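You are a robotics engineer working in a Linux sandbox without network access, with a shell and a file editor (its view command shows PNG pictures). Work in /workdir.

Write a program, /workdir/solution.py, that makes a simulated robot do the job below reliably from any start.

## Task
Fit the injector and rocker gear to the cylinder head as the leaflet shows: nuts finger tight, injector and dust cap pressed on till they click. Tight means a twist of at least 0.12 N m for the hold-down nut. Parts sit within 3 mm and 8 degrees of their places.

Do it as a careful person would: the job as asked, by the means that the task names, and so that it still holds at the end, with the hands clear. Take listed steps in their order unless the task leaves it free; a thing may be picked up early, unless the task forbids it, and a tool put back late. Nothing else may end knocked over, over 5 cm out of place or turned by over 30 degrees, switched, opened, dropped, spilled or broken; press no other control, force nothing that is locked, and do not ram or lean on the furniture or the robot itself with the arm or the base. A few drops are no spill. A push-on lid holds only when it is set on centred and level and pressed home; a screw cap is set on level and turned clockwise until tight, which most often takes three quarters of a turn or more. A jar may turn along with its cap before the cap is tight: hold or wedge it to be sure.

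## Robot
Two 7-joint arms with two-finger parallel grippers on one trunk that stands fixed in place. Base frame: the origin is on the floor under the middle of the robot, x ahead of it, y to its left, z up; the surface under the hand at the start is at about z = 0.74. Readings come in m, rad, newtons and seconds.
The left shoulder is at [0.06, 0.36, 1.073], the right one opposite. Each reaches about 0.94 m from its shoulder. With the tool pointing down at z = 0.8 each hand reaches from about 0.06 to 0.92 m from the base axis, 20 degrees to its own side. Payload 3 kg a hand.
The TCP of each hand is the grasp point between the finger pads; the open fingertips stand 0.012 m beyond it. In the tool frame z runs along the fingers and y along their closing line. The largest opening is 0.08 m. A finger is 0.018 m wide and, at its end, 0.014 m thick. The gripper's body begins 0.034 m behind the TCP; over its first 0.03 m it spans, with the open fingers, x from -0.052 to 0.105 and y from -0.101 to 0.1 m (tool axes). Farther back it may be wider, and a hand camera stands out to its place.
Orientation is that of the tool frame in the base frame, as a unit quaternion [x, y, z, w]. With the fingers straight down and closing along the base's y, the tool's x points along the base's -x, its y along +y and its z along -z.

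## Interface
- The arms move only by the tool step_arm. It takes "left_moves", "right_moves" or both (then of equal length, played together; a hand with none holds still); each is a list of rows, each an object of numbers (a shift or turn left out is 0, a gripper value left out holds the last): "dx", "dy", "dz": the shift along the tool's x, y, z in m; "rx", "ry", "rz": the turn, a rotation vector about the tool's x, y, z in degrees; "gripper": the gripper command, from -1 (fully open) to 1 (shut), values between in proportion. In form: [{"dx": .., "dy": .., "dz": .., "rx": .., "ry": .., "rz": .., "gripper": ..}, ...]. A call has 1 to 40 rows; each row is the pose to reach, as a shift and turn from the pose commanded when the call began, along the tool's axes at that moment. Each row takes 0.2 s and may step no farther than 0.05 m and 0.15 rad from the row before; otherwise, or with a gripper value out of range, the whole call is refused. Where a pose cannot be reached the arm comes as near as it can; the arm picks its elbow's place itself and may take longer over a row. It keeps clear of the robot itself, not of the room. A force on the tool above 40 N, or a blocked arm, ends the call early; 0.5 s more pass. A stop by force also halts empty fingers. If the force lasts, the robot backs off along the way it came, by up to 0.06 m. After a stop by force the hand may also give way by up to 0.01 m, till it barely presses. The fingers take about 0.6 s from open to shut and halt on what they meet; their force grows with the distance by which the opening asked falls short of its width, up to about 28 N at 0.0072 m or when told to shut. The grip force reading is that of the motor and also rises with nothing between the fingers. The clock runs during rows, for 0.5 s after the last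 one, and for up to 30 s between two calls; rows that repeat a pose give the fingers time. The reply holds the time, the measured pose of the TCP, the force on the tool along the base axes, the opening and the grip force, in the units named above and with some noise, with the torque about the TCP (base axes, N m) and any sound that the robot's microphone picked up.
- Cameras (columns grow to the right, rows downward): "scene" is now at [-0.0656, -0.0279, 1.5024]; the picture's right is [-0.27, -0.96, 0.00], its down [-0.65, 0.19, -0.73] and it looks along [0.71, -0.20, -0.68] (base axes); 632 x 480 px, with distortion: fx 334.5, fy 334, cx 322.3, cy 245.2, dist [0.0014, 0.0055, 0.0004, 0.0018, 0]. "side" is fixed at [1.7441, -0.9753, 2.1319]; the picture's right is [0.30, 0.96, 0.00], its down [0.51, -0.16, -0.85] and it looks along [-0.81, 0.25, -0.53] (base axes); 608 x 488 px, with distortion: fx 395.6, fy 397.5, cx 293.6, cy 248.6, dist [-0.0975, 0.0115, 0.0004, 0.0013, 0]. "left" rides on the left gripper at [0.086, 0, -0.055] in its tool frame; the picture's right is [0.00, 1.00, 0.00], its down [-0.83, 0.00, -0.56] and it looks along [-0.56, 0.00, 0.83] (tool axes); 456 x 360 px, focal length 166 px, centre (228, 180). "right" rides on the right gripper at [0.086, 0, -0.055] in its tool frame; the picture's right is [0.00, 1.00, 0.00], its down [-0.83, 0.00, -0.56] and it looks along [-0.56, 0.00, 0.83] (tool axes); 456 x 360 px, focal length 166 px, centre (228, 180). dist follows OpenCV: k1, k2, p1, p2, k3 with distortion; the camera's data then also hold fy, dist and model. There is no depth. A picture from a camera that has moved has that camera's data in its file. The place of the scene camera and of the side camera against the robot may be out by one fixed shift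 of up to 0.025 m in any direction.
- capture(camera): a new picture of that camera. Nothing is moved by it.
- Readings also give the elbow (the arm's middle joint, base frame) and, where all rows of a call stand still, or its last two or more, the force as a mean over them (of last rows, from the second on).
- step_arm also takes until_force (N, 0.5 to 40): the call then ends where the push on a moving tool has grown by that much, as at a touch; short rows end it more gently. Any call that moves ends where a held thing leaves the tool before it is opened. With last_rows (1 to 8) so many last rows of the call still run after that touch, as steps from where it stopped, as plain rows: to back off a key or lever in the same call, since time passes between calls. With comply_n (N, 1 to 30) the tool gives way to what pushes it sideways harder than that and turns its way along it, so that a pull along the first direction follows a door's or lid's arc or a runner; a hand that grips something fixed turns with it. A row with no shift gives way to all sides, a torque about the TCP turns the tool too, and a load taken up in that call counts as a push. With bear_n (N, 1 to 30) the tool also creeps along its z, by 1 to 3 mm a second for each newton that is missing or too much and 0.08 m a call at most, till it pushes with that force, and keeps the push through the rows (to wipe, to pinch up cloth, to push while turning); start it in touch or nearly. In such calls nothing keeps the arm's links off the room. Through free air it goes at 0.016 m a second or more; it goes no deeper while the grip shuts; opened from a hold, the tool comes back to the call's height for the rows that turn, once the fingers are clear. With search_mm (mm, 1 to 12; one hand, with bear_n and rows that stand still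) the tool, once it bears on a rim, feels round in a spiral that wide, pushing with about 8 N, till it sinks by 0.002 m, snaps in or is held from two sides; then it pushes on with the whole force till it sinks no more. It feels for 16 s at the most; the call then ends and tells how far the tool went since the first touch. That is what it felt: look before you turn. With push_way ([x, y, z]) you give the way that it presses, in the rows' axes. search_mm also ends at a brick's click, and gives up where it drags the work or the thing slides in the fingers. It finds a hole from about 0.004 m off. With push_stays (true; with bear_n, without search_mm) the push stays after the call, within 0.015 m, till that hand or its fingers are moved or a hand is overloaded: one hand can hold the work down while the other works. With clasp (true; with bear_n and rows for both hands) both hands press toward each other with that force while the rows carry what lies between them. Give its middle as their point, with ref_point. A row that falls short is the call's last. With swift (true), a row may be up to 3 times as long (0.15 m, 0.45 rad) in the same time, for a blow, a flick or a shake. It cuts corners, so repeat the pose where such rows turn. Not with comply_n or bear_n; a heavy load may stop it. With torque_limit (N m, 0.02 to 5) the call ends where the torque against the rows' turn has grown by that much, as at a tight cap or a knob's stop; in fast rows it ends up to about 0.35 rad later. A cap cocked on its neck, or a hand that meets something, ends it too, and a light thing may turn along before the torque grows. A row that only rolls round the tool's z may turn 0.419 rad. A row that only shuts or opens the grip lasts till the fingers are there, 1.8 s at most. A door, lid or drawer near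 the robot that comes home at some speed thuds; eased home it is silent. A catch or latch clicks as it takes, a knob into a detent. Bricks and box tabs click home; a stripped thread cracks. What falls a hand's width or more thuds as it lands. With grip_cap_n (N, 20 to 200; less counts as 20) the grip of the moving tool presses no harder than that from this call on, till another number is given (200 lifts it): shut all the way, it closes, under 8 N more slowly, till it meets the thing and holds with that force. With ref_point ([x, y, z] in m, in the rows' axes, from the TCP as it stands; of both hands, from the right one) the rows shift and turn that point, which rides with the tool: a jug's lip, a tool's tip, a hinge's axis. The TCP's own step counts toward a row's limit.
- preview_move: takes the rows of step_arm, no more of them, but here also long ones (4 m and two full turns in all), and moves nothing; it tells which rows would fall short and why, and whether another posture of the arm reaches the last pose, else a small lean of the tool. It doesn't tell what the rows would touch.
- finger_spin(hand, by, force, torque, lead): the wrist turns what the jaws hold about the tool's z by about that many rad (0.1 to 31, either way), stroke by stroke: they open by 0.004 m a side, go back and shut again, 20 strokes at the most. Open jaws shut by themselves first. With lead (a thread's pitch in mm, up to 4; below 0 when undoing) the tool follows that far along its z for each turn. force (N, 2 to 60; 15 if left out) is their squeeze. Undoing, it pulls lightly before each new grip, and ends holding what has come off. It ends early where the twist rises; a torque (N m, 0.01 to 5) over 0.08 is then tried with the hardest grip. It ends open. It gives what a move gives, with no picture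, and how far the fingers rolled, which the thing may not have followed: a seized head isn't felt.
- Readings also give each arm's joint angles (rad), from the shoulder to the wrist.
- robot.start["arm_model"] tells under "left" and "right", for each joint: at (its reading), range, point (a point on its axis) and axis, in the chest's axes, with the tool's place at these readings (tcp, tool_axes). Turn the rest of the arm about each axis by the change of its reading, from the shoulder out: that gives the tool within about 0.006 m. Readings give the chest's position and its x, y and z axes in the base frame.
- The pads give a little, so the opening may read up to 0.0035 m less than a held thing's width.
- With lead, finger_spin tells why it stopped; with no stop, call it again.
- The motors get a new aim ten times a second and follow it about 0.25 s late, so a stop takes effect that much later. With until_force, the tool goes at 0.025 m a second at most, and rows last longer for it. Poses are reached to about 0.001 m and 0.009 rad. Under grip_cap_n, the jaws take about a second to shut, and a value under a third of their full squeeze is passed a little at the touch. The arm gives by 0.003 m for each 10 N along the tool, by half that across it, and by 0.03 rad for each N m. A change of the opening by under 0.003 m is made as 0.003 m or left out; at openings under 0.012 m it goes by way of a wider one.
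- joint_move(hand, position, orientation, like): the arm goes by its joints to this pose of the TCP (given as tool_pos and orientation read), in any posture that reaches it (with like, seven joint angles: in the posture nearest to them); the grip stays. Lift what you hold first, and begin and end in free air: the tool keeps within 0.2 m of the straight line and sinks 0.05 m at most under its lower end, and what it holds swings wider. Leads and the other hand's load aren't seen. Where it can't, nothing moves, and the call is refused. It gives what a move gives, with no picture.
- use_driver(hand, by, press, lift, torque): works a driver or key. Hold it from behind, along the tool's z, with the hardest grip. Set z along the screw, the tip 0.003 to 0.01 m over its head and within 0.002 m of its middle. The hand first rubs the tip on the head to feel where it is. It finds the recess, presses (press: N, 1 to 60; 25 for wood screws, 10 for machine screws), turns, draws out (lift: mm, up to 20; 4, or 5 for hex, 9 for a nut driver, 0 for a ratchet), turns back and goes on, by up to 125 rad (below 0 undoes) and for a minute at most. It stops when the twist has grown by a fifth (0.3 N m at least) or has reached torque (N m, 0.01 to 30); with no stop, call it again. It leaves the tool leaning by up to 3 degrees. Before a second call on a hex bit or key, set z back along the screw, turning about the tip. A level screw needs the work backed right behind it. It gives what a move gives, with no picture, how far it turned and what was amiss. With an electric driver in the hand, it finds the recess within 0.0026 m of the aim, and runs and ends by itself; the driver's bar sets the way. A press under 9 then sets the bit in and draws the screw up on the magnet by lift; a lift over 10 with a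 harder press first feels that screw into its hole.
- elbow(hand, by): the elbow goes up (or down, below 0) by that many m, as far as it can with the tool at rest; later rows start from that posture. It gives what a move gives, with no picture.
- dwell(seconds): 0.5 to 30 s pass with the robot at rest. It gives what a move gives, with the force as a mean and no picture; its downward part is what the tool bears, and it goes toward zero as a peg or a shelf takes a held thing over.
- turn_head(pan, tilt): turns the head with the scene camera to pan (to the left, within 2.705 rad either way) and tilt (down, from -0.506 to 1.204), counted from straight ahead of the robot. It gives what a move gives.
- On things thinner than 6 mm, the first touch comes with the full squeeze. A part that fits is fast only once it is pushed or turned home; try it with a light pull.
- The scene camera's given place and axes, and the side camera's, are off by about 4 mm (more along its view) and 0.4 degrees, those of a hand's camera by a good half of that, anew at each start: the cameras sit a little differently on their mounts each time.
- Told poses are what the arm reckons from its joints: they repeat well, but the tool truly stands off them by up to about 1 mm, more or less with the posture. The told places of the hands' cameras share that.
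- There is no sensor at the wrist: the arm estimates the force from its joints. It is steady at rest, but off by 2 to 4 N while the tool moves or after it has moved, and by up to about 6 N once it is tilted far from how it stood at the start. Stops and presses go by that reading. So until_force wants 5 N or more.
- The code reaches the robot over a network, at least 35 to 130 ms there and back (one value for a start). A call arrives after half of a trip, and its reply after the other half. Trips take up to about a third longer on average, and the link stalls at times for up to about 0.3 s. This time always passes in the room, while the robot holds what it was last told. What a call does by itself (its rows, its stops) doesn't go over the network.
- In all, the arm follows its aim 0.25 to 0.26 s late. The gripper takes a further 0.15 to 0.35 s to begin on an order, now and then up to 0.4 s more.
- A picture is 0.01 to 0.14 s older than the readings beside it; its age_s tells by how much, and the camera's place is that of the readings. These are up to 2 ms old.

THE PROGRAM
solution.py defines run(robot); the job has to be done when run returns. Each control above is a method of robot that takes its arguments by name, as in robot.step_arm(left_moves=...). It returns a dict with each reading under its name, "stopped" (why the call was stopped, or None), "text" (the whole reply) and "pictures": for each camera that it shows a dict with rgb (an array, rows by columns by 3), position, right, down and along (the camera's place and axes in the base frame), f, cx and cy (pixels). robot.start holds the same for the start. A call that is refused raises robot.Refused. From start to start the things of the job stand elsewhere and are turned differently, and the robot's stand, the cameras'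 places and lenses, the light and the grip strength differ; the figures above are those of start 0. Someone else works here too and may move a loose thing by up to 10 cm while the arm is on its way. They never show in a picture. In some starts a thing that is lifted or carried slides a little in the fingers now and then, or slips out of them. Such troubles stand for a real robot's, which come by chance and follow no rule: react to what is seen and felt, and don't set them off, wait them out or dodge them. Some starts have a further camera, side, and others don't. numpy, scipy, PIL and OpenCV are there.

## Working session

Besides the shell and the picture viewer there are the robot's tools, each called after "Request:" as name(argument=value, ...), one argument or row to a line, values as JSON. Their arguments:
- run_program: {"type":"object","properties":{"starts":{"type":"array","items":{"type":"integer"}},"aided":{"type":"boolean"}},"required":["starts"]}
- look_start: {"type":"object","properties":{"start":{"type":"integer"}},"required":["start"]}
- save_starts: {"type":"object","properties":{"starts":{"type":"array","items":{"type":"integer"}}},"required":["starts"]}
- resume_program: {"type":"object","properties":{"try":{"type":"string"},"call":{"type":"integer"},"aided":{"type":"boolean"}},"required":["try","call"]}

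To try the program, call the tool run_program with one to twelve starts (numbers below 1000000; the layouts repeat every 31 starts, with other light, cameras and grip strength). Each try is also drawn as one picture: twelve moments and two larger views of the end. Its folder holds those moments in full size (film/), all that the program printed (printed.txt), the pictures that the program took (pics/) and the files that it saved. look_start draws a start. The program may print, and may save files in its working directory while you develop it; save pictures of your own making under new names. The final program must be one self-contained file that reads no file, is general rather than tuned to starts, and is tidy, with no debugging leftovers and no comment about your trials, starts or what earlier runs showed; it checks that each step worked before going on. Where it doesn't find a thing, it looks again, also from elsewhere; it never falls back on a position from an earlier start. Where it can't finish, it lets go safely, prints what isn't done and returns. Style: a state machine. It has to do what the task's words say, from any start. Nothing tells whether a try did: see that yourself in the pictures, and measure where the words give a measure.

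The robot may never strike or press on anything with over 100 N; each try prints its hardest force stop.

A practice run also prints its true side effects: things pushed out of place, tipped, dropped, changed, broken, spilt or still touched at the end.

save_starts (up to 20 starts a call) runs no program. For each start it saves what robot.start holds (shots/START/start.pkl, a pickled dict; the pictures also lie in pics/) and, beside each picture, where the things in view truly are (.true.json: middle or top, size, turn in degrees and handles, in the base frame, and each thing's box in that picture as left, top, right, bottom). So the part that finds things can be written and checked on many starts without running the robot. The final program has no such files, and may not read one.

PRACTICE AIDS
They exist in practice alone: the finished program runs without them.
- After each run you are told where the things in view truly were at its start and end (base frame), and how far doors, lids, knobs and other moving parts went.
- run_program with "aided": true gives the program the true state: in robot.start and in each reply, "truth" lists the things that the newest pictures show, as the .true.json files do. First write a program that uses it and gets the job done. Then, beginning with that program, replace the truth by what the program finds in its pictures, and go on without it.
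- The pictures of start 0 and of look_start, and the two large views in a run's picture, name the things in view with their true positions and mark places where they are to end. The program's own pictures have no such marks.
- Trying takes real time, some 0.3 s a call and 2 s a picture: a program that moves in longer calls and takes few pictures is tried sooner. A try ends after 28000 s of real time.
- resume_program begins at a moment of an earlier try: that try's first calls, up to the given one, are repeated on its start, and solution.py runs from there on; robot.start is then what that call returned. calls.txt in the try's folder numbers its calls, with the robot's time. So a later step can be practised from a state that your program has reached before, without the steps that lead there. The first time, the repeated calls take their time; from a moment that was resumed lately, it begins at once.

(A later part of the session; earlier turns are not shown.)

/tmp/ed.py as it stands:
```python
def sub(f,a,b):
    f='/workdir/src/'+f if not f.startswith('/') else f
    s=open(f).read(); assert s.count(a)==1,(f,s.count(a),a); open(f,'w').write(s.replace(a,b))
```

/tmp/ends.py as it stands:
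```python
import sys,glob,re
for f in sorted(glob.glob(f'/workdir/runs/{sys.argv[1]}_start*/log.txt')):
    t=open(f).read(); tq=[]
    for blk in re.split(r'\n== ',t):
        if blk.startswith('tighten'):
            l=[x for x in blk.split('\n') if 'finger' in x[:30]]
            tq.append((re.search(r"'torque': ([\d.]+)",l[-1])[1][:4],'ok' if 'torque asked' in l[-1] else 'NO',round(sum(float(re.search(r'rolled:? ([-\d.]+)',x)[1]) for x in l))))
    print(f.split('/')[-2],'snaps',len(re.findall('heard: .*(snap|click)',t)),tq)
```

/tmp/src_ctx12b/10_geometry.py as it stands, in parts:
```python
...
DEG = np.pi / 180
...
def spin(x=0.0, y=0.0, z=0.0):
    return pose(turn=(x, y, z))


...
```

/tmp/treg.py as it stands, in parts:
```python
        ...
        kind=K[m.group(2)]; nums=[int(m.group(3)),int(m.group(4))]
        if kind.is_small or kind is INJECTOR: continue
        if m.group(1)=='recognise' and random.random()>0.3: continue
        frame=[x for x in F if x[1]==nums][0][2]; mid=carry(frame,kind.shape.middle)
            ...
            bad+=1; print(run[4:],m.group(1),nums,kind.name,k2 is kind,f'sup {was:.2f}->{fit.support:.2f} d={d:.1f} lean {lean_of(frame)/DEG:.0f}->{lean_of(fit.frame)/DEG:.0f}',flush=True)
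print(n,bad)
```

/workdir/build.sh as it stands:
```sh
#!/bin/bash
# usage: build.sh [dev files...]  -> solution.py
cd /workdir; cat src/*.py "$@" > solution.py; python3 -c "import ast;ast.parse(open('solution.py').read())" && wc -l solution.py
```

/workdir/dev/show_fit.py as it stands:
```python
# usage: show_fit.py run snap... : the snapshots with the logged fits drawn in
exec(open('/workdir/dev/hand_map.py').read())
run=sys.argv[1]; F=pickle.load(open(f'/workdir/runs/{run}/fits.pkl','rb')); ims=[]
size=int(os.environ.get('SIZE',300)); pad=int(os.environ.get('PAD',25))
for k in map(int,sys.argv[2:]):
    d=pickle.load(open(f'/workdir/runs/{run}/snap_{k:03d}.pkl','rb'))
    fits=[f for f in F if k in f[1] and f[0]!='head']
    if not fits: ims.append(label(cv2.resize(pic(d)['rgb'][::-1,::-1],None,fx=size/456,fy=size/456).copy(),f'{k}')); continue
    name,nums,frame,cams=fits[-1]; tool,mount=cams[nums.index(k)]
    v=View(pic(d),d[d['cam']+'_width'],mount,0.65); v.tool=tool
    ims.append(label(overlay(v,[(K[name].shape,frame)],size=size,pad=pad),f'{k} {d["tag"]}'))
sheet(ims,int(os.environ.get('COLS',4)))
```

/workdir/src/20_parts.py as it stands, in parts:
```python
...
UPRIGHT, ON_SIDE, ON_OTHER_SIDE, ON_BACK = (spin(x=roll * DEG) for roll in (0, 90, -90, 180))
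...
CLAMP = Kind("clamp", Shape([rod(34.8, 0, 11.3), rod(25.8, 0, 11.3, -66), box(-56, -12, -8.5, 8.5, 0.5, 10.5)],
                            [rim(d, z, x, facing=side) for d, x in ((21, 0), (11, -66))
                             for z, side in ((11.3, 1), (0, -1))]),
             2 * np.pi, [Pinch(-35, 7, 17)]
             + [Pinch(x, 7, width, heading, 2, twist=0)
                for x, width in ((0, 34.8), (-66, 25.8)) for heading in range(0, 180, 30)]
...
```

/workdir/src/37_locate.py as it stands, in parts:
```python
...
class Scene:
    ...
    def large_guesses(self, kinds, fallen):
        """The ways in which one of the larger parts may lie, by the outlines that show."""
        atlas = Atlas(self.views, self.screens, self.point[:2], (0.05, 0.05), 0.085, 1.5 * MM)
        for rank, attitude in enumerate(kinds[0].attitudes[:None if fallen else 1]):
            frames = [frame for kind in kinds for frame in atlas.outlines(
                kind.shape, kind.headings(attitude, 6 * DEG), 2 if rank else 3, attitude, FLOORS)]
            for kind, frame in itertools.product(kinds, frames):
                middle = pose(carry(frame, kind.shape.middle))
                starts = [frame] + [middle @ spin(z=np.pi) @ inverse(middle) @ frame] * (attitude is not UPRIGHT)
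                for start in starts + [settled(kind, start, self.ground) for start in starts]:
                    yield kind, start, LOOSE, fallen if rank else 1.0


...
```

View /workdir/view/a.png

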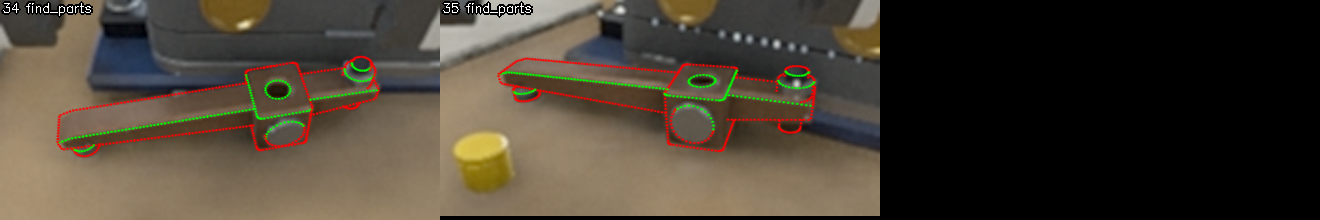

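```bash
cd /workdir; for r in 040_start354 039_start344 040_start359 040_start362; do echo "=== $r"; grep -B9 -A3 "is not in the fingers" runs/$r/log.txt | cut -c1-190; done
```

```text
=== 040_start354
== check [pedestal] #344 t=777 cpu=136 mb=253 pic 80
  see_head head v[80] sup 0.61 moved [-0.3 -0.1 -0.5][ 0.  0. -0.] at [ 640.3 -210.   740. ] lean 0 
  check cert 0.92 right True off [-0.1 -0.1  1.3][ 0.2 -0.6 -0. ] pedestal v[80] sup 0.56 moved [-0.1 -0.1  1.3][ 0.2 -0.6 -0. ] at [ 716.1 -210.2  863. ] lean 1 
== choose [long rocker] #346 t=778 cpu=136 mb=253 pic 81
== inspect [long rocker] #346 t=778 cpu=156 mb=253 pic 81 plan right cost 11.5 pitch 0 x -25 depth 3.2 open 80 seat False lean 5
  follow d=0.2 long rocker v[81, 82] sup 0.59 moved [-0.  0.  1.][ 0.9  0.2 -0. ] at [ 692.2 -360.3  749.9] lean 5 
== pick [long rocker] #352 t=803 cpu=156 mb=253 pic 83
  #354 t=807 step_a r n=9 {'until_force': 12} pos=[ 665.3 -366.6  772. ] F=[0.4, 0.3, 1.6] w=79.9 g=0.1  
  #355 t=808 step_a r n=1  pos=[ 664.4 -365.7  771.7] F=[-1.6, 1.0, 4.1] w=35.5 g=25.6  
  EXC Setback('the long rocker is not in the fingers')
== recover [long rocker] #355 t=808 cpu=156 mb=253 pic 83
  #356 t=809 step_a r n=1  pos=[ 665.4 -366.4  770.9] F=[-0.6, -1.1, 2.8] w=43.7 g=0.1  
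== find_again [long rocker] #357 t=811 cpu=156 mb=253 pic 83
=== 039_start344
== check [pedestal] #341 t=716 cpu=119 mb=248 pic 79
  see_head head v[79] sup 0.65 moved [-0.5 -0.2 -0.2][ 0.  0. -0.] at [639.3  -9.4 739.5] lean 0 
  check cert 0.91 right True off [-0.5 -0.1  1.4][ 0.4 -0.5  0.3] pedestal v[79] sup 0.63 moved [-0.5 -0.1  1.4][ 0.4 -0.5  0.3] at [715.3 -10.1 862.4] lean 1 
== choose [long rocker] #343 t=718 cpu=120 mb=248 pic 80
== inspect [long rocker] #343 t=718 cpu=134 mb=248 pic 80 plan right cost 11.1 pitch 0 x -50 depth 3.2 open 80 seat False lean 5
  follow d=0.6 long rocker v[80, 81] sup 0.66 moved [-0.  -0.   0.4][ 0.6  0.4 -0. ] at [ 768.7 -157.5  748.9] lean 5 
== pick [long rocker] #349 t=739 cpu=134 mb=248 pic 82
  #353 t=744 step_a r n=9 {'until_force': 12} pos=[ 726.  -197.6  767. ] F=[2.0, -0.9, 1.0] w=79.7 g=0.2  
  #354 t=750 step_a r n=1  pos=[ 726.4 -196.3  767.8] F=[2.7, 1.7, 0.4] w=23.0 g=35.0  
  EXC Setback('the long rocker is not in the fingers')
== recover [long rocker] #354 t=750 cpu=134 mb=248 pic 82
  #355 t=751 step_a r n=1  pos=[ 726.3 -197.7  767.8] F=[2.4, -1.1, 0.2] w=31.0 g=0.1  
== find_again [long rocker] #356 t=752 cpu=134 mb=248 pic 82
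=== 040_start359
  EXC Setback('the clamp does not lie as it did')
== find_again [clamp] #222 t=460 cpu=150 mb=221 pic 62
  recognise clamp v[62, 63] sup 0.37 moved [ 0.9 -1.   2.2][ -3.7 -11.9   0.8] at [578.4 186.1 749. ] lean 12 
== choose [clamp] #229 t=469 cpu=151 mb=221 pic 64
== inspect [clamp] #229 t=469 cpu=155 mb=221 pic 64 plan right cost 3.8 pitch 0 x -66 depth 1.2 open 38 seat True lean 12
  follow d=0.3 clamp v[64, 65] sup 0.36 moved [ 0.5 -0.1  0.3][0.  0.4 1.2] at [578.3 186.  749.2] lean 12 
== pick [clamp] #235 t=480 cpu=155 mb=221 pic 66
  #237 t=483 step_a r n=6 {'until_force': 12} pos=[569.9 120.8 769.1] F=[-1.8, -2.8, 1.3] w=38.1 g=0.1  
  #238 t=484 step_a r n=1  pos=[570.3 121.  771.5] F=[-2.7, -2.8, 4.9] w=0.0 g=27.5  
  EXC Setback('the clamp is not in the fingers')
== recover [clamp] #238 t=484 cpu=155 mb=221 pic 66
  #239 t=486 step_a r n=1  pos=[570.3 121.  771.3] F=[-1.2, -1.8, 0.6] w=33.9 g=0.0  
== find_again [clamp] #240 t=487 cpu=155 mb=221 pic 66
=== 040_start362
== check [right rocker nut] #586 t=1443 cpu=225 mb=253 pic 132
  see_head head v[132] sup 0.59 moved [ 0.2  0.2 -0.2][0. 0. 0.] at [ 690.3 -159.4  739.7] lean 0 
  check cert 0.87 right True off [ 0.5 -0.   0.2][ -0.1   0.3 -11. ] nut v[132] sup 0.47 moved [ 0.5 -0.   0.2][ -0.1   0.3 -11. ] at [ 766.5 -193.1  923.9] lean 0 
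== choose [dust cap] #588 t=1444 cpu=225 mb=253 pic 133
== inspect [dust cap] #588 t=1444 cpu=231 mb=253 pic 133 plan left cost 20.9 pitch 78 x 0 depth -1.0 open 80 seat False lean 12
  follow d=3.7 dust cap v[133, 134] sup 0.38 moved [ 0.6 -0.6  0.3][ 0.1 -0.  -7.4] at [677.6  -8.6 752.5] lean 73 
== pick [dust cap] #596 t=1465 cpu=232 mb=253 pic 135
  #600 t=1470 step_a l n=6 {'until_force': 12} pos=[699.4  -9.2 769.8] F=[-0.5, 2.3, 1.3] w=79.9 g=0.0  
  #601 t=1472 step_a l n=1  pos=[699.5  -9.5 770.5] F=[-0.9, 2.0, 2.6] w=0.0 g=27.8  
  EXC Setback('the dust cap is not in the fingers')
== recover [dust cap] #601 t=1472 cpu=232 mb=253 pic 135
  #602 t=1473 step_a l n=1  pos=[699.3  -9.2 770.2] F=[-0.6, 2.8, 0.9] w=25.9 g=0.0  
== find_again [dust cap] #603 t=1475 cpu=232 mb=253 pic 135
```

```bash
cd /workdir; grep -n "clamp" runs/040_start359/log.txt | grep -v nut | cut -c1-170 | head -24;  SIZE=400 PAD=60 COLS=3 python3 dev/show_fit.py 040_start359 22 23 62 63 64 65
```

```text
7:  recognise clamp v[22, 23] sup 0.37 moved [0.6 0.  2.4][ -2.4 -11.    0.9] at [578.7 185.8 749.2] lean 11 
48:== choose [clamp] #212 t=439 cpu=146 mb=221 pic 60
49:== inspect [clamp] #212 t=439 cpu=149 mb=221 pic 60 plan right cost 3.2 pitch 0 x -35 depth 3.2 open 35 seat True lean 11
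50:  follow d=0.8 clamp v[60, 61] sup 0.31 moved [ 0.5  0.6 -0.3][ 0.1 -0.   1.9] at [578.2 186.5 749. ] lean 11 
51:  EXC Setback('the clamp does not lie as it did')
52:== find_again [clamp] #222 t=460 cpu=150 mb=221 pic 62
53:  recognise clamp v[62, 63] sup 0.37 moved [ 0.9 -1.   2.2][ -3.7 -11.9   0.8] at [578.4 186.1 749. ] lean 12 
54:== choose [clamp] #229 t=469 cpu=151 mb=221 pic 64
55:== inspect [clamp] #229 t=469 cpu=155 mb=221 pic 64 plan right cost 3.8 pitch 0 x -66 depth 1.2 open 38 seat True lean 12
56:  follow d=0.3 clamp v[64, 65] sup 0.36 moved [ 0.5 -0.1  0.3][0.  0.4 1.2] at [578.3 186.  749.2] lean 12 
57:== pick [clamp] #235 t=480 cpu=155 mb=221 pic 66
60:  EXC Setback('the clamp is not in the fingers')
61:== recover [clamp] #238 t=484 cpu=155 mb=221 pic 66
63:== find_again [clamp] #240 t=487 cpu=155 mb=221 pic 66
64:  recognise clamp v[66, 67] sup 0.61 moved [-0.1 -0.1 -0.2][0.4 0.6 0.3] at [581.7 187.  748.4] lean 11 
65:== choose [clamp] #246 t=494 cpu=160 mb=221 pic 68
66:== inspect [clamp] #246 t=494 cpu=162 mb=221 pic 68 plan right cost 2.9 pitch 0 x -35 depth 3.2 open 29 seat True lean 11
67:  follow d=0.2 clamp v[68, 69] sup 0.56 moved [-1.8 -0.6 -0.5][0.8 1.  0. ] at [581.5 186.9 748.3] lean 11 
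68:== pick [clamp] #252 t=508 cpu=162 mb=221 pic 70
71:  see_held clamp v[70] sup 0.60  change [-0.4  0.3 -0.3][0.1 0.3 0.1] 
72:== align [clamp] #259 t=516 cpu=162 mb=221 pic 71
73:  see_held clamp v[71] sup 0.47  change [0.1 0.  0.1][ 0.1 -0.   0.2] 
75:  see_held clamp v[72] sup 0.48  change [0. 0. 0.][0.  0.  0.1] 
77:== insert [clamp] #270 t=527 cpu=163 mb=221 pic 73 held [34.4 -0.3 16. ][-179.9    0.6   -0.8]
```

View /workdir/view/a.png

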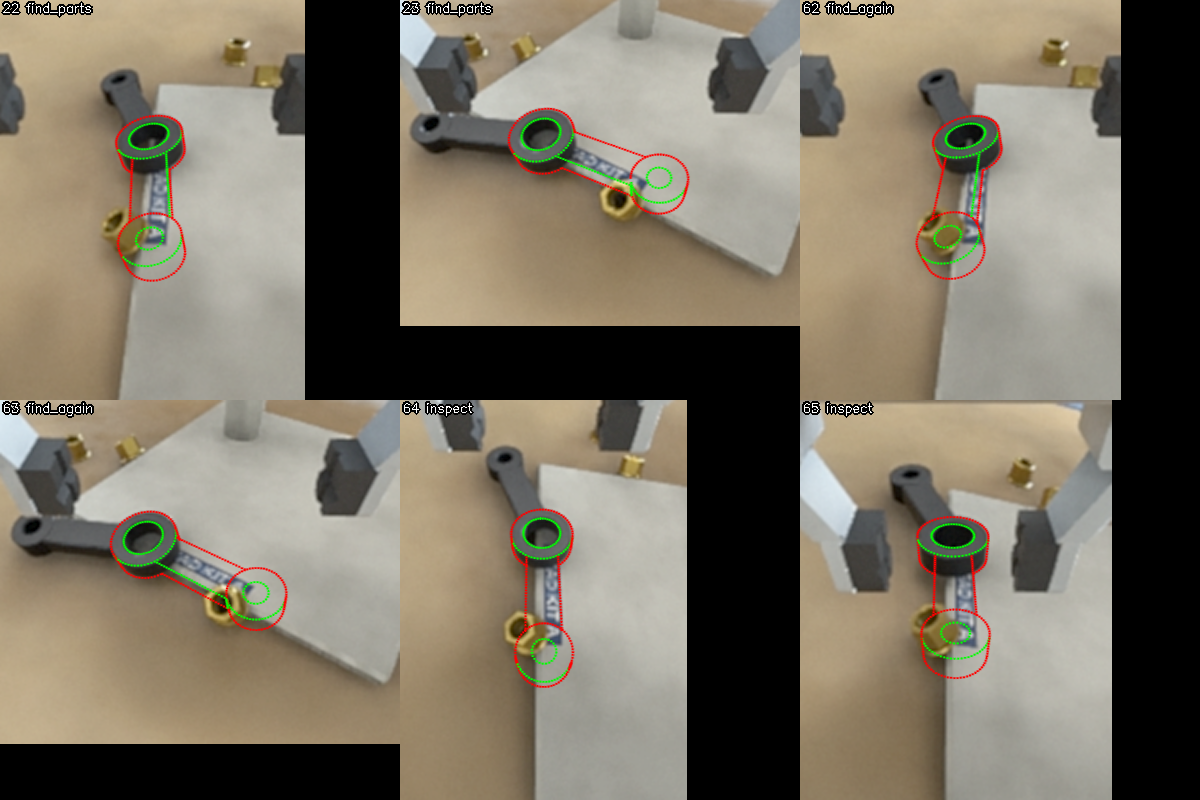

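```bash
cd /workdir; python3 - <<'E'
exec(open('/tmp/ed.py').read())
sub('37_locate.py', '''@ frame] * (attitude is not UPRIGHT)
''', '''@ frame] * (attitude is not UPRIGHT)
                if kind is CLAMP and attitude is UPRIGHT:  # its ring may match while its arm lies another way
                    starts += [frame @ spin(z=turn * DEG) for turn in range(15, 360, 15)]
''')
E
sed -e "s/if kind.is_small or kind is INJECTOR: continue/if kind is not CLAMP or m.group(1)=='follow': continue/" -e "s/random.random()>0.3/False/" -e "s/print(n,bad)/print(n,bad,time.process_time()\/n)/" /tmp/treg.py > /tmp/treg2.py
(time (python3 /tmp/treg2.py 040 038 > /tmp/r1.txt 2>&1 & python3 /tmp/treg2.py 039 035 > /tmp/r2.txt 2>&1; wait)) 2>&1 | grep real; cat /tmp/r1.txt /tmp/r2.txt | cut -c1-130
```

```text
real	4m3.941s
start359 recognise [22, 23] clamp True sup 0.37->0.64 d=61.7 lean 11->11
start359 recognise [62, 63] clamp True sup 0.37->0.63 d=60.9 lean 12->11
29 2 7.587006387965517
29 0 8.32434534251724
```

```bash
cd /workdir; awk 'length>120' src/*.py; rm -rf /tmp/src_ctx13; cp -r src /tmp/src_ctx13; ./build.sh dev/wrap.py; df -h /workdir | tail -1
```

```text
2312 solution.py
/dev/vda        252G   20G   62G  24% /
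```

Request:
run_program(
  starts=[394,390,364,365,366,367,368,369,370,371,372,373],
)

```text
start 394: the program ran to its end; ended at 1659 s after 699 calls; force stops 0; side effects: none; picture: runs/041_start394/film.png
truly, at the start (base frame, m): injector clamp middle [0.602, 0.32, 0.754], turned -169.0 degrees; valve bridge middle [0.817, -0.157, 0.747], turned 92.0 degrees; long rocker arm middle [0.667, -0.25, 0.763], turned -90.0 degrees; valve bridge middle [0.482, -0.416, 0.747], turned 176.0 degrees; short rocker arm middle [0.449, -0.186, 0.755], turned -125.0 degrees; rocker pedestal middle [0.766, -0.39, 0.767], turned 38.0 degrees; new injector middle [0.693, 0.285, 0.831], turned -88.0 degrees; dust cap middle [0.502, 0.078, 0.748], turned -12.0 degrees; hold-down nut middle [0.493, 0.235, 0.747], turned 169.0 degrees; hold-down nut middle [0.66, 0.119, 0.75], turned -178.0 degrees; head kit board middle [0.645, 0.228, 0.788], turned -88.0 degrees
truly, at the end (base frame, m): injector clamp middle [0.609, -0.06, 0.888], turned -90.0 degrees; valve bridge middle [0.652, -0.093, 0.9], turned 90.0 degrees; long rocker arm middle [0.69, -0.026, 0.915], turned -90.0 degrees; valve bridge middle [0.627, -0.026, 0.9], turned 89.0 degrees; short rocker arm middle [0.702, -0.094, 0.915], turned -90.0 degrees; rocker pedestal middle [0.716, -0.059, 0.883], turned 90.0 degrees; new injector middle [0.64, -0.06, 0.859], turned -105.0 degrees; dust cap middle [0.64, -0.06, 0.934], turned -86.0 degrees; hold-down nut middle [0.574, -0.06, 0.9], turned -165.0 degrees; hold-down nut middle [0.716, -0.026, 0.93], turned 16.0 degrees; hold-down nut middle [0.716, -0.094, 0.93], turned 137.0 degrees

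start 390: the program ran to its end; ended at 1663 s after 678 calls; force stops 0; side effects: none; picture: runs/041_start390/film.png
truly, at the start (base frame, m): injector clamp middle [0.569, 0.216, 0.752], turned -162.0 degrees; valve bridge middle [0.722, -0.342, 0.747], turned 48.0 degrees; long rocker arm middle [0.625, -0.067, 0.754], turned -171.0 degrees; valve bridge middle [0.867, -0.357, 0.755], turned -147.0 degrees; short rocker arm middle [0.603, -0.257, 0.755], turned -169.0 degrees; rocker pedestal middle [0.761, -0.498, 0.768], turned 44.0 degrees; new injector middle [0.723, 0.201, 0.831], turned -94.0 degrees; dust cap middle [0.56, -0.04, 0.748], turned -170.0 degrees; hold-down nut middle [0.565, 0.133, 0.751], turned -61.0 degrees; hold-down nut middle [0.641, 0.302, 0.747], turned -32.0 degrees; hold-down nut middle [0.654, 0.259, 0.751], turned -118.0 degrees; head kit board middle [0.871, -0.388, 0.749], turned -89.0 degrees; head kit board middle [0.669, 0.15, 0.788], turned -94.0 degrees
truly, at the end (base frame, m): injector clamp middle [0.71, -0.11, 0.888], turned -90.0 degrees; valve bridge middle [0.728, -0.076, 0.9], turned 90.0 degrees; long rocker arm middle [0.79, -0.076, 0.915], turned -90.0 degrees; valve bridge middle [0.752, -0.143, 0.9], turned 90.0 degrees; short rocker arm middle [0.802, -0.144, 0.915], turned -89.0 degrees; rocker pedestal middle [0.816, -0.11, 0.883], turned 90.0 degrees; new injector middle [0.74, -0.11, 0.859], turned -61.0 degrees; dust cap middle [0.74, -0.11, 0.934], turned -126.0 degrees; hold-down nut middle [0.816, -0.076, 0.93], turned 133.0 degrees; hold-down nut middle [0.674, -0.11, 0.9], turned -48.0 degrees; hold-down nut middle [0.816, -0.144, 0.93], turned -169.0 degrees

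start 364: the program ran to its end; ended at 1628 s after 720 calls; force stops 0; side effects: none; picture: runs/041_start364/film.png
truly, at the start (base frame, m): injector clamp middle [0.595, 0.238, 0.746], turned -133.0 degrees; valve bridge middle [0.767, -0.449, 0.755], turned 135.0 degrees; long rocker arm middle [0.829, -0.269, 0.754], turned -47.0 degrees; valve bridge middle [0.837, -0.549, 0.751], turned -125.0 degrees; short rocker arm middle [0.499, -0.343, 0.755], turned -133.0 degrees; rocker pedestal middle [0.698, -0.584, 0.767], turned -68.0 degrees; new injector middle [0.69, 0.145, 0.831], turned -90.0 degrees; dust cap middle [0.532, 0.1, 0.749], turned 73.0 degrees; hold-down nut middle [0.701, 0.242, 0.747], turned 119.0 degrees; hold-down nut middle [0.444, -0.043, 0.747], turned 162.0 degrees; hold-down nut middle [0.731, 0.103, 0.754], turned -121.0 degrees; head kit board middle [0.64, 0.09, 0.788], turned -90.0 degrees; leaflet middle [0.928, 0.195, 0.873], turned -93.0 degrees
truly, at the end (base frame, m): injector clamp middle [0.61, -0.16, 0.888], turned -90.0 degrees; valve bridge middle [0.628, -0.126, 0.9], turned 90.0 degrees; long rocker arm middle [0.689, -0.126, 0.915], turned -90.0 degrees; valve bridge middle [0.652, -0.193, 0.9], turned 90.0 degrees; short rocker arm middle [0.702, -0.194, 0.915], turned -90.0 degrees; rocker pedestal middle [0.716, -0.159, 0.883], turned -89.0 degrees; new injector middle [0.64, -0.16, 0.859], turned -120.0 degrees; dust cap middle [0.64, -0.16, 0.934], turned -109.0 degrees; hold-down nut middle [0.716, -0.126, 0.93], turned 74.0 degrees; hold-down nut middle [0.574, -0.16, 0.9], turned 77.0 degrees; hold-down nut middle [0.716, -0.194, 0.93], turned -169.0 degrees
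Setback: the left arm did not get there (stopped in row 4 (left hand): the held thing left the tool; the commanded pose is now the measured one).
Setback: the fingers have too little room at the dust cap.

start 365: the program ran to its end; ended at 1484 s after 548 calls; force stops 0; side effects: none; picture: runs/041_start365/film.png
truly, at the start (base frame, m): injector clamp middle [0.665, 0.013, 0.754], turned -64.0 degrees; valve bridge middle [0.771, -0.339, 0.747], turned -22.0 degrees; long rocker arm middle [0.448, -0.274, 0.754], turned -65.0 degrees; valve bridge middle [0.422, -0.462, 0.747], turned -87.0 degrees; short rocker arm middle [0.453, -0.383, 0.755], turned -73.0 degrees; rocker pedestal middle [0.495, -0.574, 0.761], turned 104.0 degrees; new injector middle [0.619, 0.145, 0.831], turned -81.0 degrees; dust cap middle [0.494, 0.045, 0.755], turned 50.0 degrees; hold-down nut middle [0.491, -0.102, 0.747], turned 144.0 degrees; hold-down nut middle [0.491, -0.164, 0.747], turned -161.0 degrees; hold-down nut middle [0.57, 0.27, 0.747], turned -115.0 degrees; head kit board middle [0.578, 0.083, 0.788], turned -81.0 degrees; head kit board middle [0.645, -0.425, 0.749], turned -90.0 degrees
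truly, at the end (base frame, m): injector clamp middle [0.609, -0.16, 0.888], turned -90.0 degrees; valve bridge middle [0.652, -0.193, 0.9], turned 90.0 degrees; long rocker arm middle [0.689, -0.126, 0.915], turned -90.0 degrees; valve bridge middle [0.628, -0.126, 0.9], turned -91.0 degrees; short rocker arm middle [0.702, -0.194, 0.915], turned -90.0 degrees; rocker pedestal middle [0.716, -0.16, 0.883], turned 90.0 degrees; new injector middle [0.64, -0.16, 0.859], turned -105.0 degrees; dust cap middle [0.64, -0.16, 0.934], turned 21.0 degrees; hold-down nut middle [0.716, -0.126, 0.93], turned -168.0 degrees; hold-down nut middle [0.574, -0.16, 0.9], turned -105.0 degrees; hold-down nut middle [0.716, -0.194, 0.93], turned 136.0 degrees

start 366: the program ran to its end; ended at 1440 s after 622 calls; force stops 0; side effects: none; picture: runs/041_start366/film.png
truly, at the start (base frame, m): injector clamp middle [0.641, 0.121, 0.754], turned 149.0 degrees; valve bridge middle [0.731, -0.284, 0.755], turned -100.0 degrees; long rocker arm middle [0.811, -0.386, 0.76], turned 77.0 degrees; valve bridge middle [0.547, -0.325, 0.747], turned -3.0 degrees; short rocker arm middle [0.865, -0.48, 0.755], turned 63.0 degrees; rocker pedestal middle [0.621, -0.484, 0.769], turned 15.0 degrees; new injector middle [0.74, 0.226, 0.831], turned -95.0 degrees; dust cap middle [0.723, 0.076, 0.755], turned 146.0 degrees; hold-down nut middle [0.491, 0.004, 0.747], turned 144.0 degrees; hold-down nut middle [0.442, -0.006, 0.747], turned 104.0 degrees; hold-down nut middle [0.724, 0.268, 0.754], turned 121.0 degrees; head kit board middle [0.686, 0.175, 0.788], turned -95.0 degrees; head kit board middle [0.713, -0.401, 0.749], turned -114.0 degrees; leaflet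 middle [0.935, 0.229, 0.873], turned -94.0 degrees
truly, at the end (base frame, m): injector clamp middle [0.609, -0.11, 0.888], turned -90.0 degrees; valve bridge middle [0.652, -0.144, 0.9], turned -90.0 degrees; long rocker arm middle [0.69, -0.076, 0.915], turned -90.0 degrees; valve bridge middle [0.628, -0.076, 0.9], turned -90.0 degrees; short rocker arm middle [0.701, -0.145, 0.915], turned -90.0 degrees; rocker pedestal middle [0.717, -0.111, 0.883], turned 90.0 degrees; new injector middle [0.64, -0.11, 0.859], turned -135.0 degrees; dust cap middle [0.64, -0.11, 0.934], turned 116.0 degrees; hold-down nut middle [0.716, -0.076, 0.93], turned -174.0 degrees; hold-down nut middle [0.574, -0.11, 0.9], turned 8.0 degrees; hold-down nut middle [0.716, -0.144, 0.93], turned 69.0 degrees
Setback: the nut does not lie as it did.

start 367: the program ran to its end; ended at 1505 s after 622 calls; force stops 0; side effects: none; picture: runs/041_start367/film.png
truly, at the start (base frame, m): injector clamp middle [0.759, 0.161, 0.746], turned 146.0 degrees; valve bridge middle [0.927, -0.211, 0.747], turned 83.0 degrees; long rocker arm middle [0.629, -0.303, 0.762], turned -36.0 degrees; valve bridge middle [0.548, -0.528, 0.747], turned 159.0 degrees; short rocker arm middle [0.411, -0.121, 0.755], turned -7.0 degrees; rocker pedestal middle [0.515, -0.421, 0.761], turned -64.0 degrees; new injector middle [0.647, 0.239, 0.831], turned -102.0 degrees; dust cap middle [0.784, 0.028, 0.748], turned -141.0 degrees; hold-down nut middle [0.694, 0.267, 0.754], turned 29.0 degrees; hold-down nut middle [0.494, -0.134, 0.747], turned -115.0 degrees; hold-down nut middle [0.564, 0.308, 0.751], turned -48.0 degrees; head kit board middle [0.645, -0.325, 0.749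], turned -90.0 degrees; head kit board middle [0.586, 0.195, 0.788], turned -102.0 degrees
truly, at the end (base frame, m): injector clamp middle [0.61, -0.059, 0.888], turned -90.0 degrees; valve bridge middle [0.652, -0.094, 0.9], turned -90.0 degrees; long rocker arm middle [0.69, -0.025, 0.915], turned -91.0 degrees; valve bridge middle [0.628, -0.026, 0.9], turned 89.0 degrees; short rocker arm middle [0.702, -0.094, 0.915], turned -90.0 degrees; rocker pedestal middle [0.716, -0.059, 0.883], turned -90.0 degrees; new injector middle [0.64, -0.06, 0.859], turned -120.0 degrees; dust cap middle [0.64, -0.06, 0.934], turned -145.0 degrees; hold-down nut middle [0.716, -0.094, 0.93], turned -110.0 degrees; hold-down nut middle [0.574, -0.06, 0.9], turned -105.0 degrees; hold-down nut middle [0.716, -0.026, 0.93], turned 115.0 degrees

start 368: the program ran to its end; ended at 1833 s after 712 calls; force stops 0; side effects: none; picture: runs/041_start368/film.png
truly, at the start (base frame, m): injector clamp middle [0.678, 0.226, 0.754], turned -147.0 degrees; valve bridge middle [0.551, -0.025, 0.747], turned -51.0 degrees; long rocker arm middle [0.435, -0.146, 0.754], turned -12.0 degrees; valve bridge middle [0.885, -0.185, 0.747], turned 114.0 degrees; short rocker arm middle [0.749, -0.323, 0.763], turned -118.0 degrees; rocker pedestal middle [0.626, -0.337, 0.769], turned 75.0 degrees; new injector middle [0.706, 0.367, 0.831], turned -76.0 degrees; dust cap middle [0.82, 0.404, 0.748], turned 82.0 degrees; hold-down nut middle [0.667, 0.321, 0.754], turned 92.0 degrees; hold-down nut middle [0.565, 0.053, 0.747], turned 13.0 degrees; hold-down nut middle [0.749, 0.211, 0.751], turned -35.0 degrees; head kit board middle [0.695, -0.225, 0.749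], turned -90.0 degrees
truly, at the end (base frame, m): injector clamp middle [0.66, 0.04, 0.888], turned -90.0 degrees; valve bridge middle [0.678, 0.074, 0.9], turned -90.0 degrees; long rocker arm middle [0.74, 0.075, 0.915], turned -91.0 degrees; valve bridge middle [0.702, 0.006, 0.9], turned -90.0 degrees; short rocker arm middle [0.751, 0.006, 0.915], turned -90.0 degrees; rocker pedestal middle [0.767, 0.041, 0.883], turned 90.0 degrees; new injector middle [0.69, 0.04, 0.859], turned -105.0 degrees; dust cap middle [0.69, 0.04, 0.934], turned 29.0 degrees; hold-down nut middle [0.624, 0.04, 0.9], turned -170.0 degrees; hold-down nut middle [0.766, 0.074, 0.93], turned -48.0 degrees; hold-down nut middle [0.766, 0.006, 0.93], turned -45.0 degrees
Setback: the fingers have too little room at the nut.

start 369: the program ran to its end; ended at 1449 s after 627 calls; force stops 0; side effects: none; picture: runs/041_start369/film.png
truly, at the start (base frame, m): injector clamp middle [0.522, 0.181, 0.746], turned -80.0 degrees; valve bridge middle [0.74, -0.532, 0.747], turned -124.0 degrees; long rocker arm middle [0.642, -0.275, 0.76], turned -147.0 degrees; valve bridge middle [0.81, -0.355, 0.755], turned 100.0 degrees; short rocker arm middle [0.555, -0.125, 0.755], turned -167.0 degrees; rocker pedestal middle [0.552, -0.472, 0.761], turned -31.0 degrees; new injector middle [0.756, 0.22, 0.831], turned -89.0 degrees; dust cap middle [0.605, 0.321, 0.748], turned 54.0 degrees; hold-down nut middle [0.718, 0.15, 0.754], turned 50.0 degrees; hold-down nut middle [0.544, 0.031, 0.747], turned -177.0 degrees; hold-down nut middle [0.62, 0.175, 0.754], turned -125.0 degrees
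truly, at the end (base frame, m): injector clamp middle [0.659, -0.06, 0.888], turned -90.0 degrees; valve bridge middle [0.703, -0.094, 0.9], turned -90.0 degrees; long rocker arm middle [0.74, -0.025, 0.915], turned -90.0 degrees; valve bridge middle [0.679, -0.026, 0.9], turned 89.0 degrees; short rocker arm middle [0.752, -0.094, 0.915], turned -90.0 degrees; rocker pedestal middle [0.766, -0.059, 0.883], turned 90.0 degrees; new injector middle [0.69, -0.06, 0.859], turned -120.0 degrees; dust cap middle [0.69, -0.06, 0.934], turned 21.0 degrees; hold-down nut middle [0.766, -0.094, 0.93], turned -106.0 degrees; hold-down nut middle [0.766, -0.026, 0.93], turned -111.0 degrees; hold-down nut middle [0.624, -0.06, 0.9], turned -171.0 degrees
Setback: the left arm did not get there (stopped in row 4 (left hand): the held thing left the tool; the commanded pose is now the measured one).

start 370: the program ran to its end; ended at 1842 s after 739 calls; force stops 0; side effects: none; picture: runs/041_start370/film.png
truly, at the start (base frame, m): injector clamp middle [0.616, 0.294, 0.746], turned 112.0 degrees; valve bridge middle [0.778, -0.513, 0.753], turned -51.0 degrees; long rocker arm middle [0.457, -0.094, 0.754], turned 30.0 degrees; valve bridge middle [0.477, -0.276, 0.747], turned 166.0 degrees; short rocker arm middle [0.85, -0.461, 0.761], turned 71.0 degrees; rocker pedestal middle [0.889, -0.336, 0.767], turned -124.0 degrees; new injector middle [0.726, 0.181, 0.831], turned -95.0 degrees; dust cap middle [0.703, 0.106, 0.755], turned -87.0 degrees; hold-down nut middle [0.571, 0.058, 0.754], turned 147.0 degrees; hold-down nut middle [0.78, 0.202, 0.751], turned 129.0 degrees; hold-down nut middle [0.5, 0.244, 0.747], turned 149.0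 degrees; head kit board middle [0.759, -0.381, 0.749], turned -105.0 degrees; head kit board middle [0.671, 0.131, 0.788], turned -95.0 degrees
truly, at the end (base frame, m): injector clamp middle [0.61, -0.11, 0.888], turned -90.0 degrees; valve bridge middle [0.652, -0.144, 0.9], turned -90.0 degrees; long rocker arm middle [0.689, -0.076, 0.915], turned -90.0 degrees; valve bridge middle [0.627, -0.076, 0.9], turned 89.0 degrees; short rocker arm middle [0.702, -0.143, 0.915], turned -90.0 degrees; rocker pedestal middle [0.716, -0.11, 0.883], turned -90.0 degrees; new injector middle [0.64, -0.11, 0.859], turned -120.0 degrees; dust cap middle [0.64, -0.11, 0.934], turned -105.0 degrees; hold-down nut middle [0.716, -0.076, 0.93], turned 132.0 degrees; hold-down nut middle [0.716, -0.144, 0.93], turned -46.0 degrees; hold-down nut middle [0.574, -0.11, 0.9], turned 130.0 degrees
Setback: the right arm did not get there (stopped in row 7 (right hand): the held thing left the tool; the commanded pose is now the measured one).
Setback: the long rocker is not in the fingers.
Setback: the long rocker is not in the fingers.
Setback: the fingers have too little room at the nut.
Setback: the fingers have too little room at the nut.

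start 371: the program ran to its end; ended at 1385 s after 563 calls; force stops 0; side effects: none; picture: runs/041_start371/film.png
truly, at the start (base frame, m): injector clamp middle [0.652, 0.057, 0.754], turned -173.0 degrees; valve bridge middle [0.728, -0.397, 0.755], turned -77.0 degrees; long rocker arm middle [0.439, -0.209, 0.754], turned -156.0 degrees; valve bridge middle [0.415, -0.331, 0.747], turned -121.0 degrees; short rocker arm middle [0.598, -0.392, 0.763], turned -95.0 degrees; rocker pedestal middle [0.675, -0.582, 0.761], turned -65.0 degrees; new injector middle [0.69, 0.195, 0.831], turned -90.0 degrees; dust cap middle [0.758, 0.101, 0.748], turned 169.0 degrees; hold-down nut middle [0.485, 0.122, 0.747], turned 135.0 degrees; hold-down nut middle [0.498, 0.167, 0.747], turned -18.0 degrees; hold-down nut middle [0.504, 0.008, 0.747], turned -27.0 degrees; head kit board middle [0.64, 0.14, 0.788], turned -90.0 degrees; head kit board middle [0.651, -0.365, 0.749], turned -89.0 degrees
truly, at the end (base frame, m): injector clamp middle [0.609, -0.11, 0.888], turned -90.0 degrees; valve bridge middle [0.628, -0.076, 0.9], turned -90.0 degrees; long rocker arm middle [0.69, -0.076, 0.915], turned -90.0 degrees; valve bridge middle [0.653, -0.144, 0.9], turned -91.0 degrees; short rocker arm middle [0.702, -0.144, 0.915], turned -90.0 degrees; rocker pedestal middle [0.716, -0.109, 0.883], turned -90.0 degrees; new injector middle [0.64, -0.11, 0.859], turned -120.0 degrees; dust cap middle [0.64, -0.11, 0.934], turned 93.0 degrees; hold-down nut middle [0.574, -0.11, 0.9], turned 130.0 degrees; hold-down nut middle [0.716, -0.076, 0.93], turned -46.0 degrees; hold-down nut middle [0.716, -0.144, 0.93], turned 12.0 degrees
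Setback: the right arm did not get there (stopped in row 3 (right hand): the held thing left the tool; the commanded pose is now the measured one).
Setback: the right arm did not get there (stopped in row 3 (right hand): the held thing left the tool; the commanded pose is now the measured one).

start 372: the program ran to its end; ended at 1541 s after 670 calls; force stops 0; side effects: none; picture: runs/041_start372/film.png
truly, at the start (base frame, m): injector clamp middle [0.418, -0.025, 0.746], turned -102.0 degrees; valve bridge middle [0.897, -0.543, 0.747], turned 156.0 degrees; long rocker arm middle [0.658, -0.367, 0.76], turned 105.0 degrees; valve bridge middle [0.63, -0.525, 0.755], turned 73.0 degrees; short rocker arm middle [0.644, -0.455, 0.763], turned -88.0 degrees; rocker pedestal middle [0.382, -0.535, 0.761], turned 85.0 degrees; new injector middle [0.694, 0.081, 0.831], turned -90.0 degrees; dust cap middle [0.587, 0.07, 0.755], turned -174.0 degrees; hold-down nut middle [0.688, 0.199, 0.747], turned -164.0 degrees; hold-down nut middle [0.582, -0.07, 0.754], turned -115.0 degrees; hold-down nut middle [0.547, 0.192, 0.747], turned -171.0 degrees; head kit board middle [0.643, 0.027, 0.788], turned -90.0 degrees; head kit board middle [0.611, -0.466, 0.749], turned -88.0 degrees
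truly, at the end (base frame, m): injector clamp middle [0.609, -0.21, 0.888], turned -90.0 degrees; valve bridge middle [0.652, -0.244, 0.9], turned 90.0 degrees; long rocker arm middle [0.689, -0.176, 0.915], turned -90.0 degrees; valve bridge middle [0.628, -0.176, 0.9], turned 90.0 degrees; short rocker arm middle [0.702, -0.244, 0.915], turned -90.0 degrees; rocker pedestal middle [0.716, -0.21, 0.883], turned 90.0 degrees; new injector middle [0.64, -0.21, 0.859], turned -105.0 degrees; dust cap middle [0.64, -0.21, 0.934], turned -172.0 degrees; hold-down nut middle [0.716, -0.244, 0.93], turned 131.0 degrees; hold-down nut middle [0.716, -0.176, 0.93], turned 5.0 degrees; hold-down nut middle [0.574, -0.21, 0.9], turned 135.0 degrees

start 373: the program ran to its end; ended at 1450 s after 619 calls; force stops 0; side effects: none; picture: runs/041_start373/film.png
truly, at the start (base frame, m): injector clamp middle [0.475, 0.036, 0.746], turned 37.0 degrees; valve bridge middle [0.846, -0.343, 0.747], turned 95.0 degrees; long rocker arm middle [0.82, -0.226, 0.758], turned 130.0 degrees; valve bridge middle [0.821, -0.413, 0.751], turned 110.0 degrees; short rocker arm middle [0.489, -0.148, 0.755], turned 148.0 degrees; rocker pedestal middle [0.454, -0.316, 0.761], turned 75.0 degrees; new injector middle [0.74, 0.245, 0.831], turned -90.0 degrees; dust cap middle [0.627, 0.318, 0.748], turned -5.0 degrees; hold-down nut middle [0.604, 0.368, 0.747], turned 31.0 degrees; hold-down nut middle [0.622, 0.193, 0.754], turned 41.0 degrees; head kit board middle [0.695, -0.325, 0.749], turned -90.0 degrees; head kit board middle [0.69, 0.19, 0.788], turned -90.0 degrees
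truly, at the end (base frame, m): injector clamp middle [0.659, -0.059, 0.888], turned -90.0 degrees; valve bridge middle [0.703, -0.093, 0.9], turned -90.0 degrees; long rocker arm middle [0.74, -0.026, 0.915], turned -89.0 degrees; valve bridge middle [0.678, -0.025, 0.9], turned 89.0 degrees; short rocker arm middle [0.752, -0.094, 0.915], turned -89.0 degrees; rocker pedestal middle [0.766, -0.06, 0.883], turned 91.0 degrees; new injector middle [0.69, -0.06, 0.859], turned -105.0 degrees; dust cap middle [0.69, -0.06, 0.934], turned -10.0 degrees; hold-down nut middle [0.766, -0.094, 0.93], turned 13.0 degrees; hold-down nut middle [0.624, -0.06, 0.9], turned 17.0 degrees; hold-down nut middle [0.766, -0.026, 0.93], turned 16.0 degrees
```

```bash
cd /workdir; python3 /tmp/ends.py 041 | cut -c1-120; grep -B5 -A1 "is not in the fingers" runs/041_start370/log.txt | cut -c1-170; ./build.sh; echo ---; head -14 solution.py; echo ---; grep -n -i -E "open\(|pickle|truth|\.npy|imwrite|savez|import |TODO|debug|print\(" solution.py; grep -n "#" solution.py | grep -v -- "-----" | sed 's/.*#/#/' ; python3 -m pyflakes solution.py 2>&1 | head
```

```text
041_start364 snaps 2 [('0.2', 'ok', 38), ('0.2', 'ok', 39), ('0.2', 'ok', 39)]
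041_start365 snaps 2 [('0.14', 'ok', 60), ('0.2', 'ok', 42), ('0.17', 'ok', 49)]
041_start366 snaps 2 [('0.2', 'ok', 38), ('0.2', 'ok', 38), ('0.2', 'ok', 38)]
041_start367 snaps 2 [('0.2', 'ok', 38), ('0.2', 'ok', 38), ('0.2', 'ok', 39)]
041_start368 snaps 2 [('0.2', 'ok', 44), ('0.14', 'ok', 59), ('0.2', 'ok', 39)]
041_start369 snaps 2 [('0.2', 'ok', 38), ('0.2', 'ok', 38), ('0.2', 'ok', 38)]
041_start370 snaps 2 [('0.2', 'ok', 39), ('0.2', 'ok', 38), ('0.2', 'ok', 43)]
041_start371 snaps 2 [('0.2', 'ok', 41), ('0.2', 'ok', 40), ('0.2', 'ok', 38)]
041_start372 snaps 2 [('0.2', 'ok', 38), ('0.2', 'ok', 38), ('0.2', 'ok', 38)]
041_start373 snaps 2 [('0.2', 'ok', 39), ('0.2', 'ok', 38), ('0.2', 'ok', 38)]
041_start390 snaps 2 [('0.2', 'ok', 46), ('0.2', 'ok', 39), ('0.2', 'ok', 45)]
041_start394 snaps 2 [('0.17', 'ok', 50), ('0.2', 'ok', 38), ('0.2', 'ok', 42)]
== inspect [long rocker] #466 t=982 cpu=236 mb=250 pic 113 plan left cost 12.0 pitch 0 x 25 depth 3.2 open 80 seat False lean 5
  follow d=1.3 long rocker v[113, 114] sup 0.43 moved [-0.1  0.   0.8][-0.3 -0.3 -0. ] at [485.7 -81.2 741.7] lean 5 
== pick [long rocker] #476 t=1029 cpu=237 mb=250 pic 115
  #479 t=1033 step_a l n=8 {'until_force': 12} pos=[483.1 -58.3 767.2] F=[-1.8, 0.3, 0.3] w=79.6 g=0.0  
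  #480 t=1035 step_a l n=1  pos=[483.1 -58.6 767.6] F=[-1.4, -0.1, -0.1] w=51.9 g=44.8  
  EXC Setback('the long rocker is not in the fingers')
== recover [long rocker] #480 t=1035 cpu=237 mb=250 pic 115
--
== inspect [long rocker] #490 t=1048 cpu=270 mb=250 pic 117 plan right cost 12.3 pitch -4 x -25 depth 3.2 open 80 seat False lean 8
  follow d=0.8 long rocker v[117, 118] sup 0.49 moved [ 0.  -0.   0.2][-0.8 -0.   0.1] at [495.3 -78.7 740.8] lean 4 
== pick [long rocker] #498 t=1091 cpu=270 mb=250 pic 119
  #500 t=1095 step_a r n=9 {'until_force': 12} pos=[ 488.7 -104.9  762.5] F=[-0.3, 0.3, -2.1] w=80.0 g=0.1  
  #501 t=1096 step_a r n=1  pos=[ 488.7 -105.   762.2] F=[0.3, 1.6, -1.1] w=35.5 g=44.7  
  EXC Setback('the long rocker is not in the fingers')
== recover [long rocker] #501 t=1096 cpu=270 mb=250 pic 119
2213 solution.py
---
"""Fits the injector and the rocker gear to the cylinder head, in the order of the leaflet."""
import contextlib
import copy
import functools
import itertools

import cv2
import numpy as np
from scipy.optimize import linprog
from scipy.spatial.transform import Rotation


# ---------------------------------------------------------------- rigid motions

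---
2:import contextlib
3:import copy
4:import functools
5:import itertools
7:import cv2
8:import numpy as np
9:from scipy.optimize import linprog
10:from scipy.spatial.transform import Rotation
1723:                print(f"Setback: {setback}.")
1726:            print("Not done:", ", ".join(step.name for step in self.bench.steps))
# mm by which it may seem to overlap an edge or a pin
# its ring may match while its arm lies another way
# the upper arm stands upright
# What the arm can reach
# Moving
# the wrist is at the end of its roll
# the cost of a pose in which the hand may just touch something
# the certainty of a fit
# for each step
# for each grip, and on the way to rest
# the ways in which a part moves in the fingers
# Getting about
# Finding things
# the survey sees what is in the tube
# Picking a part up
# twice, since one may be in the way of another
# Fitting a part
# Ending, well or otherwise
python3.13: No module named pyflakes
```

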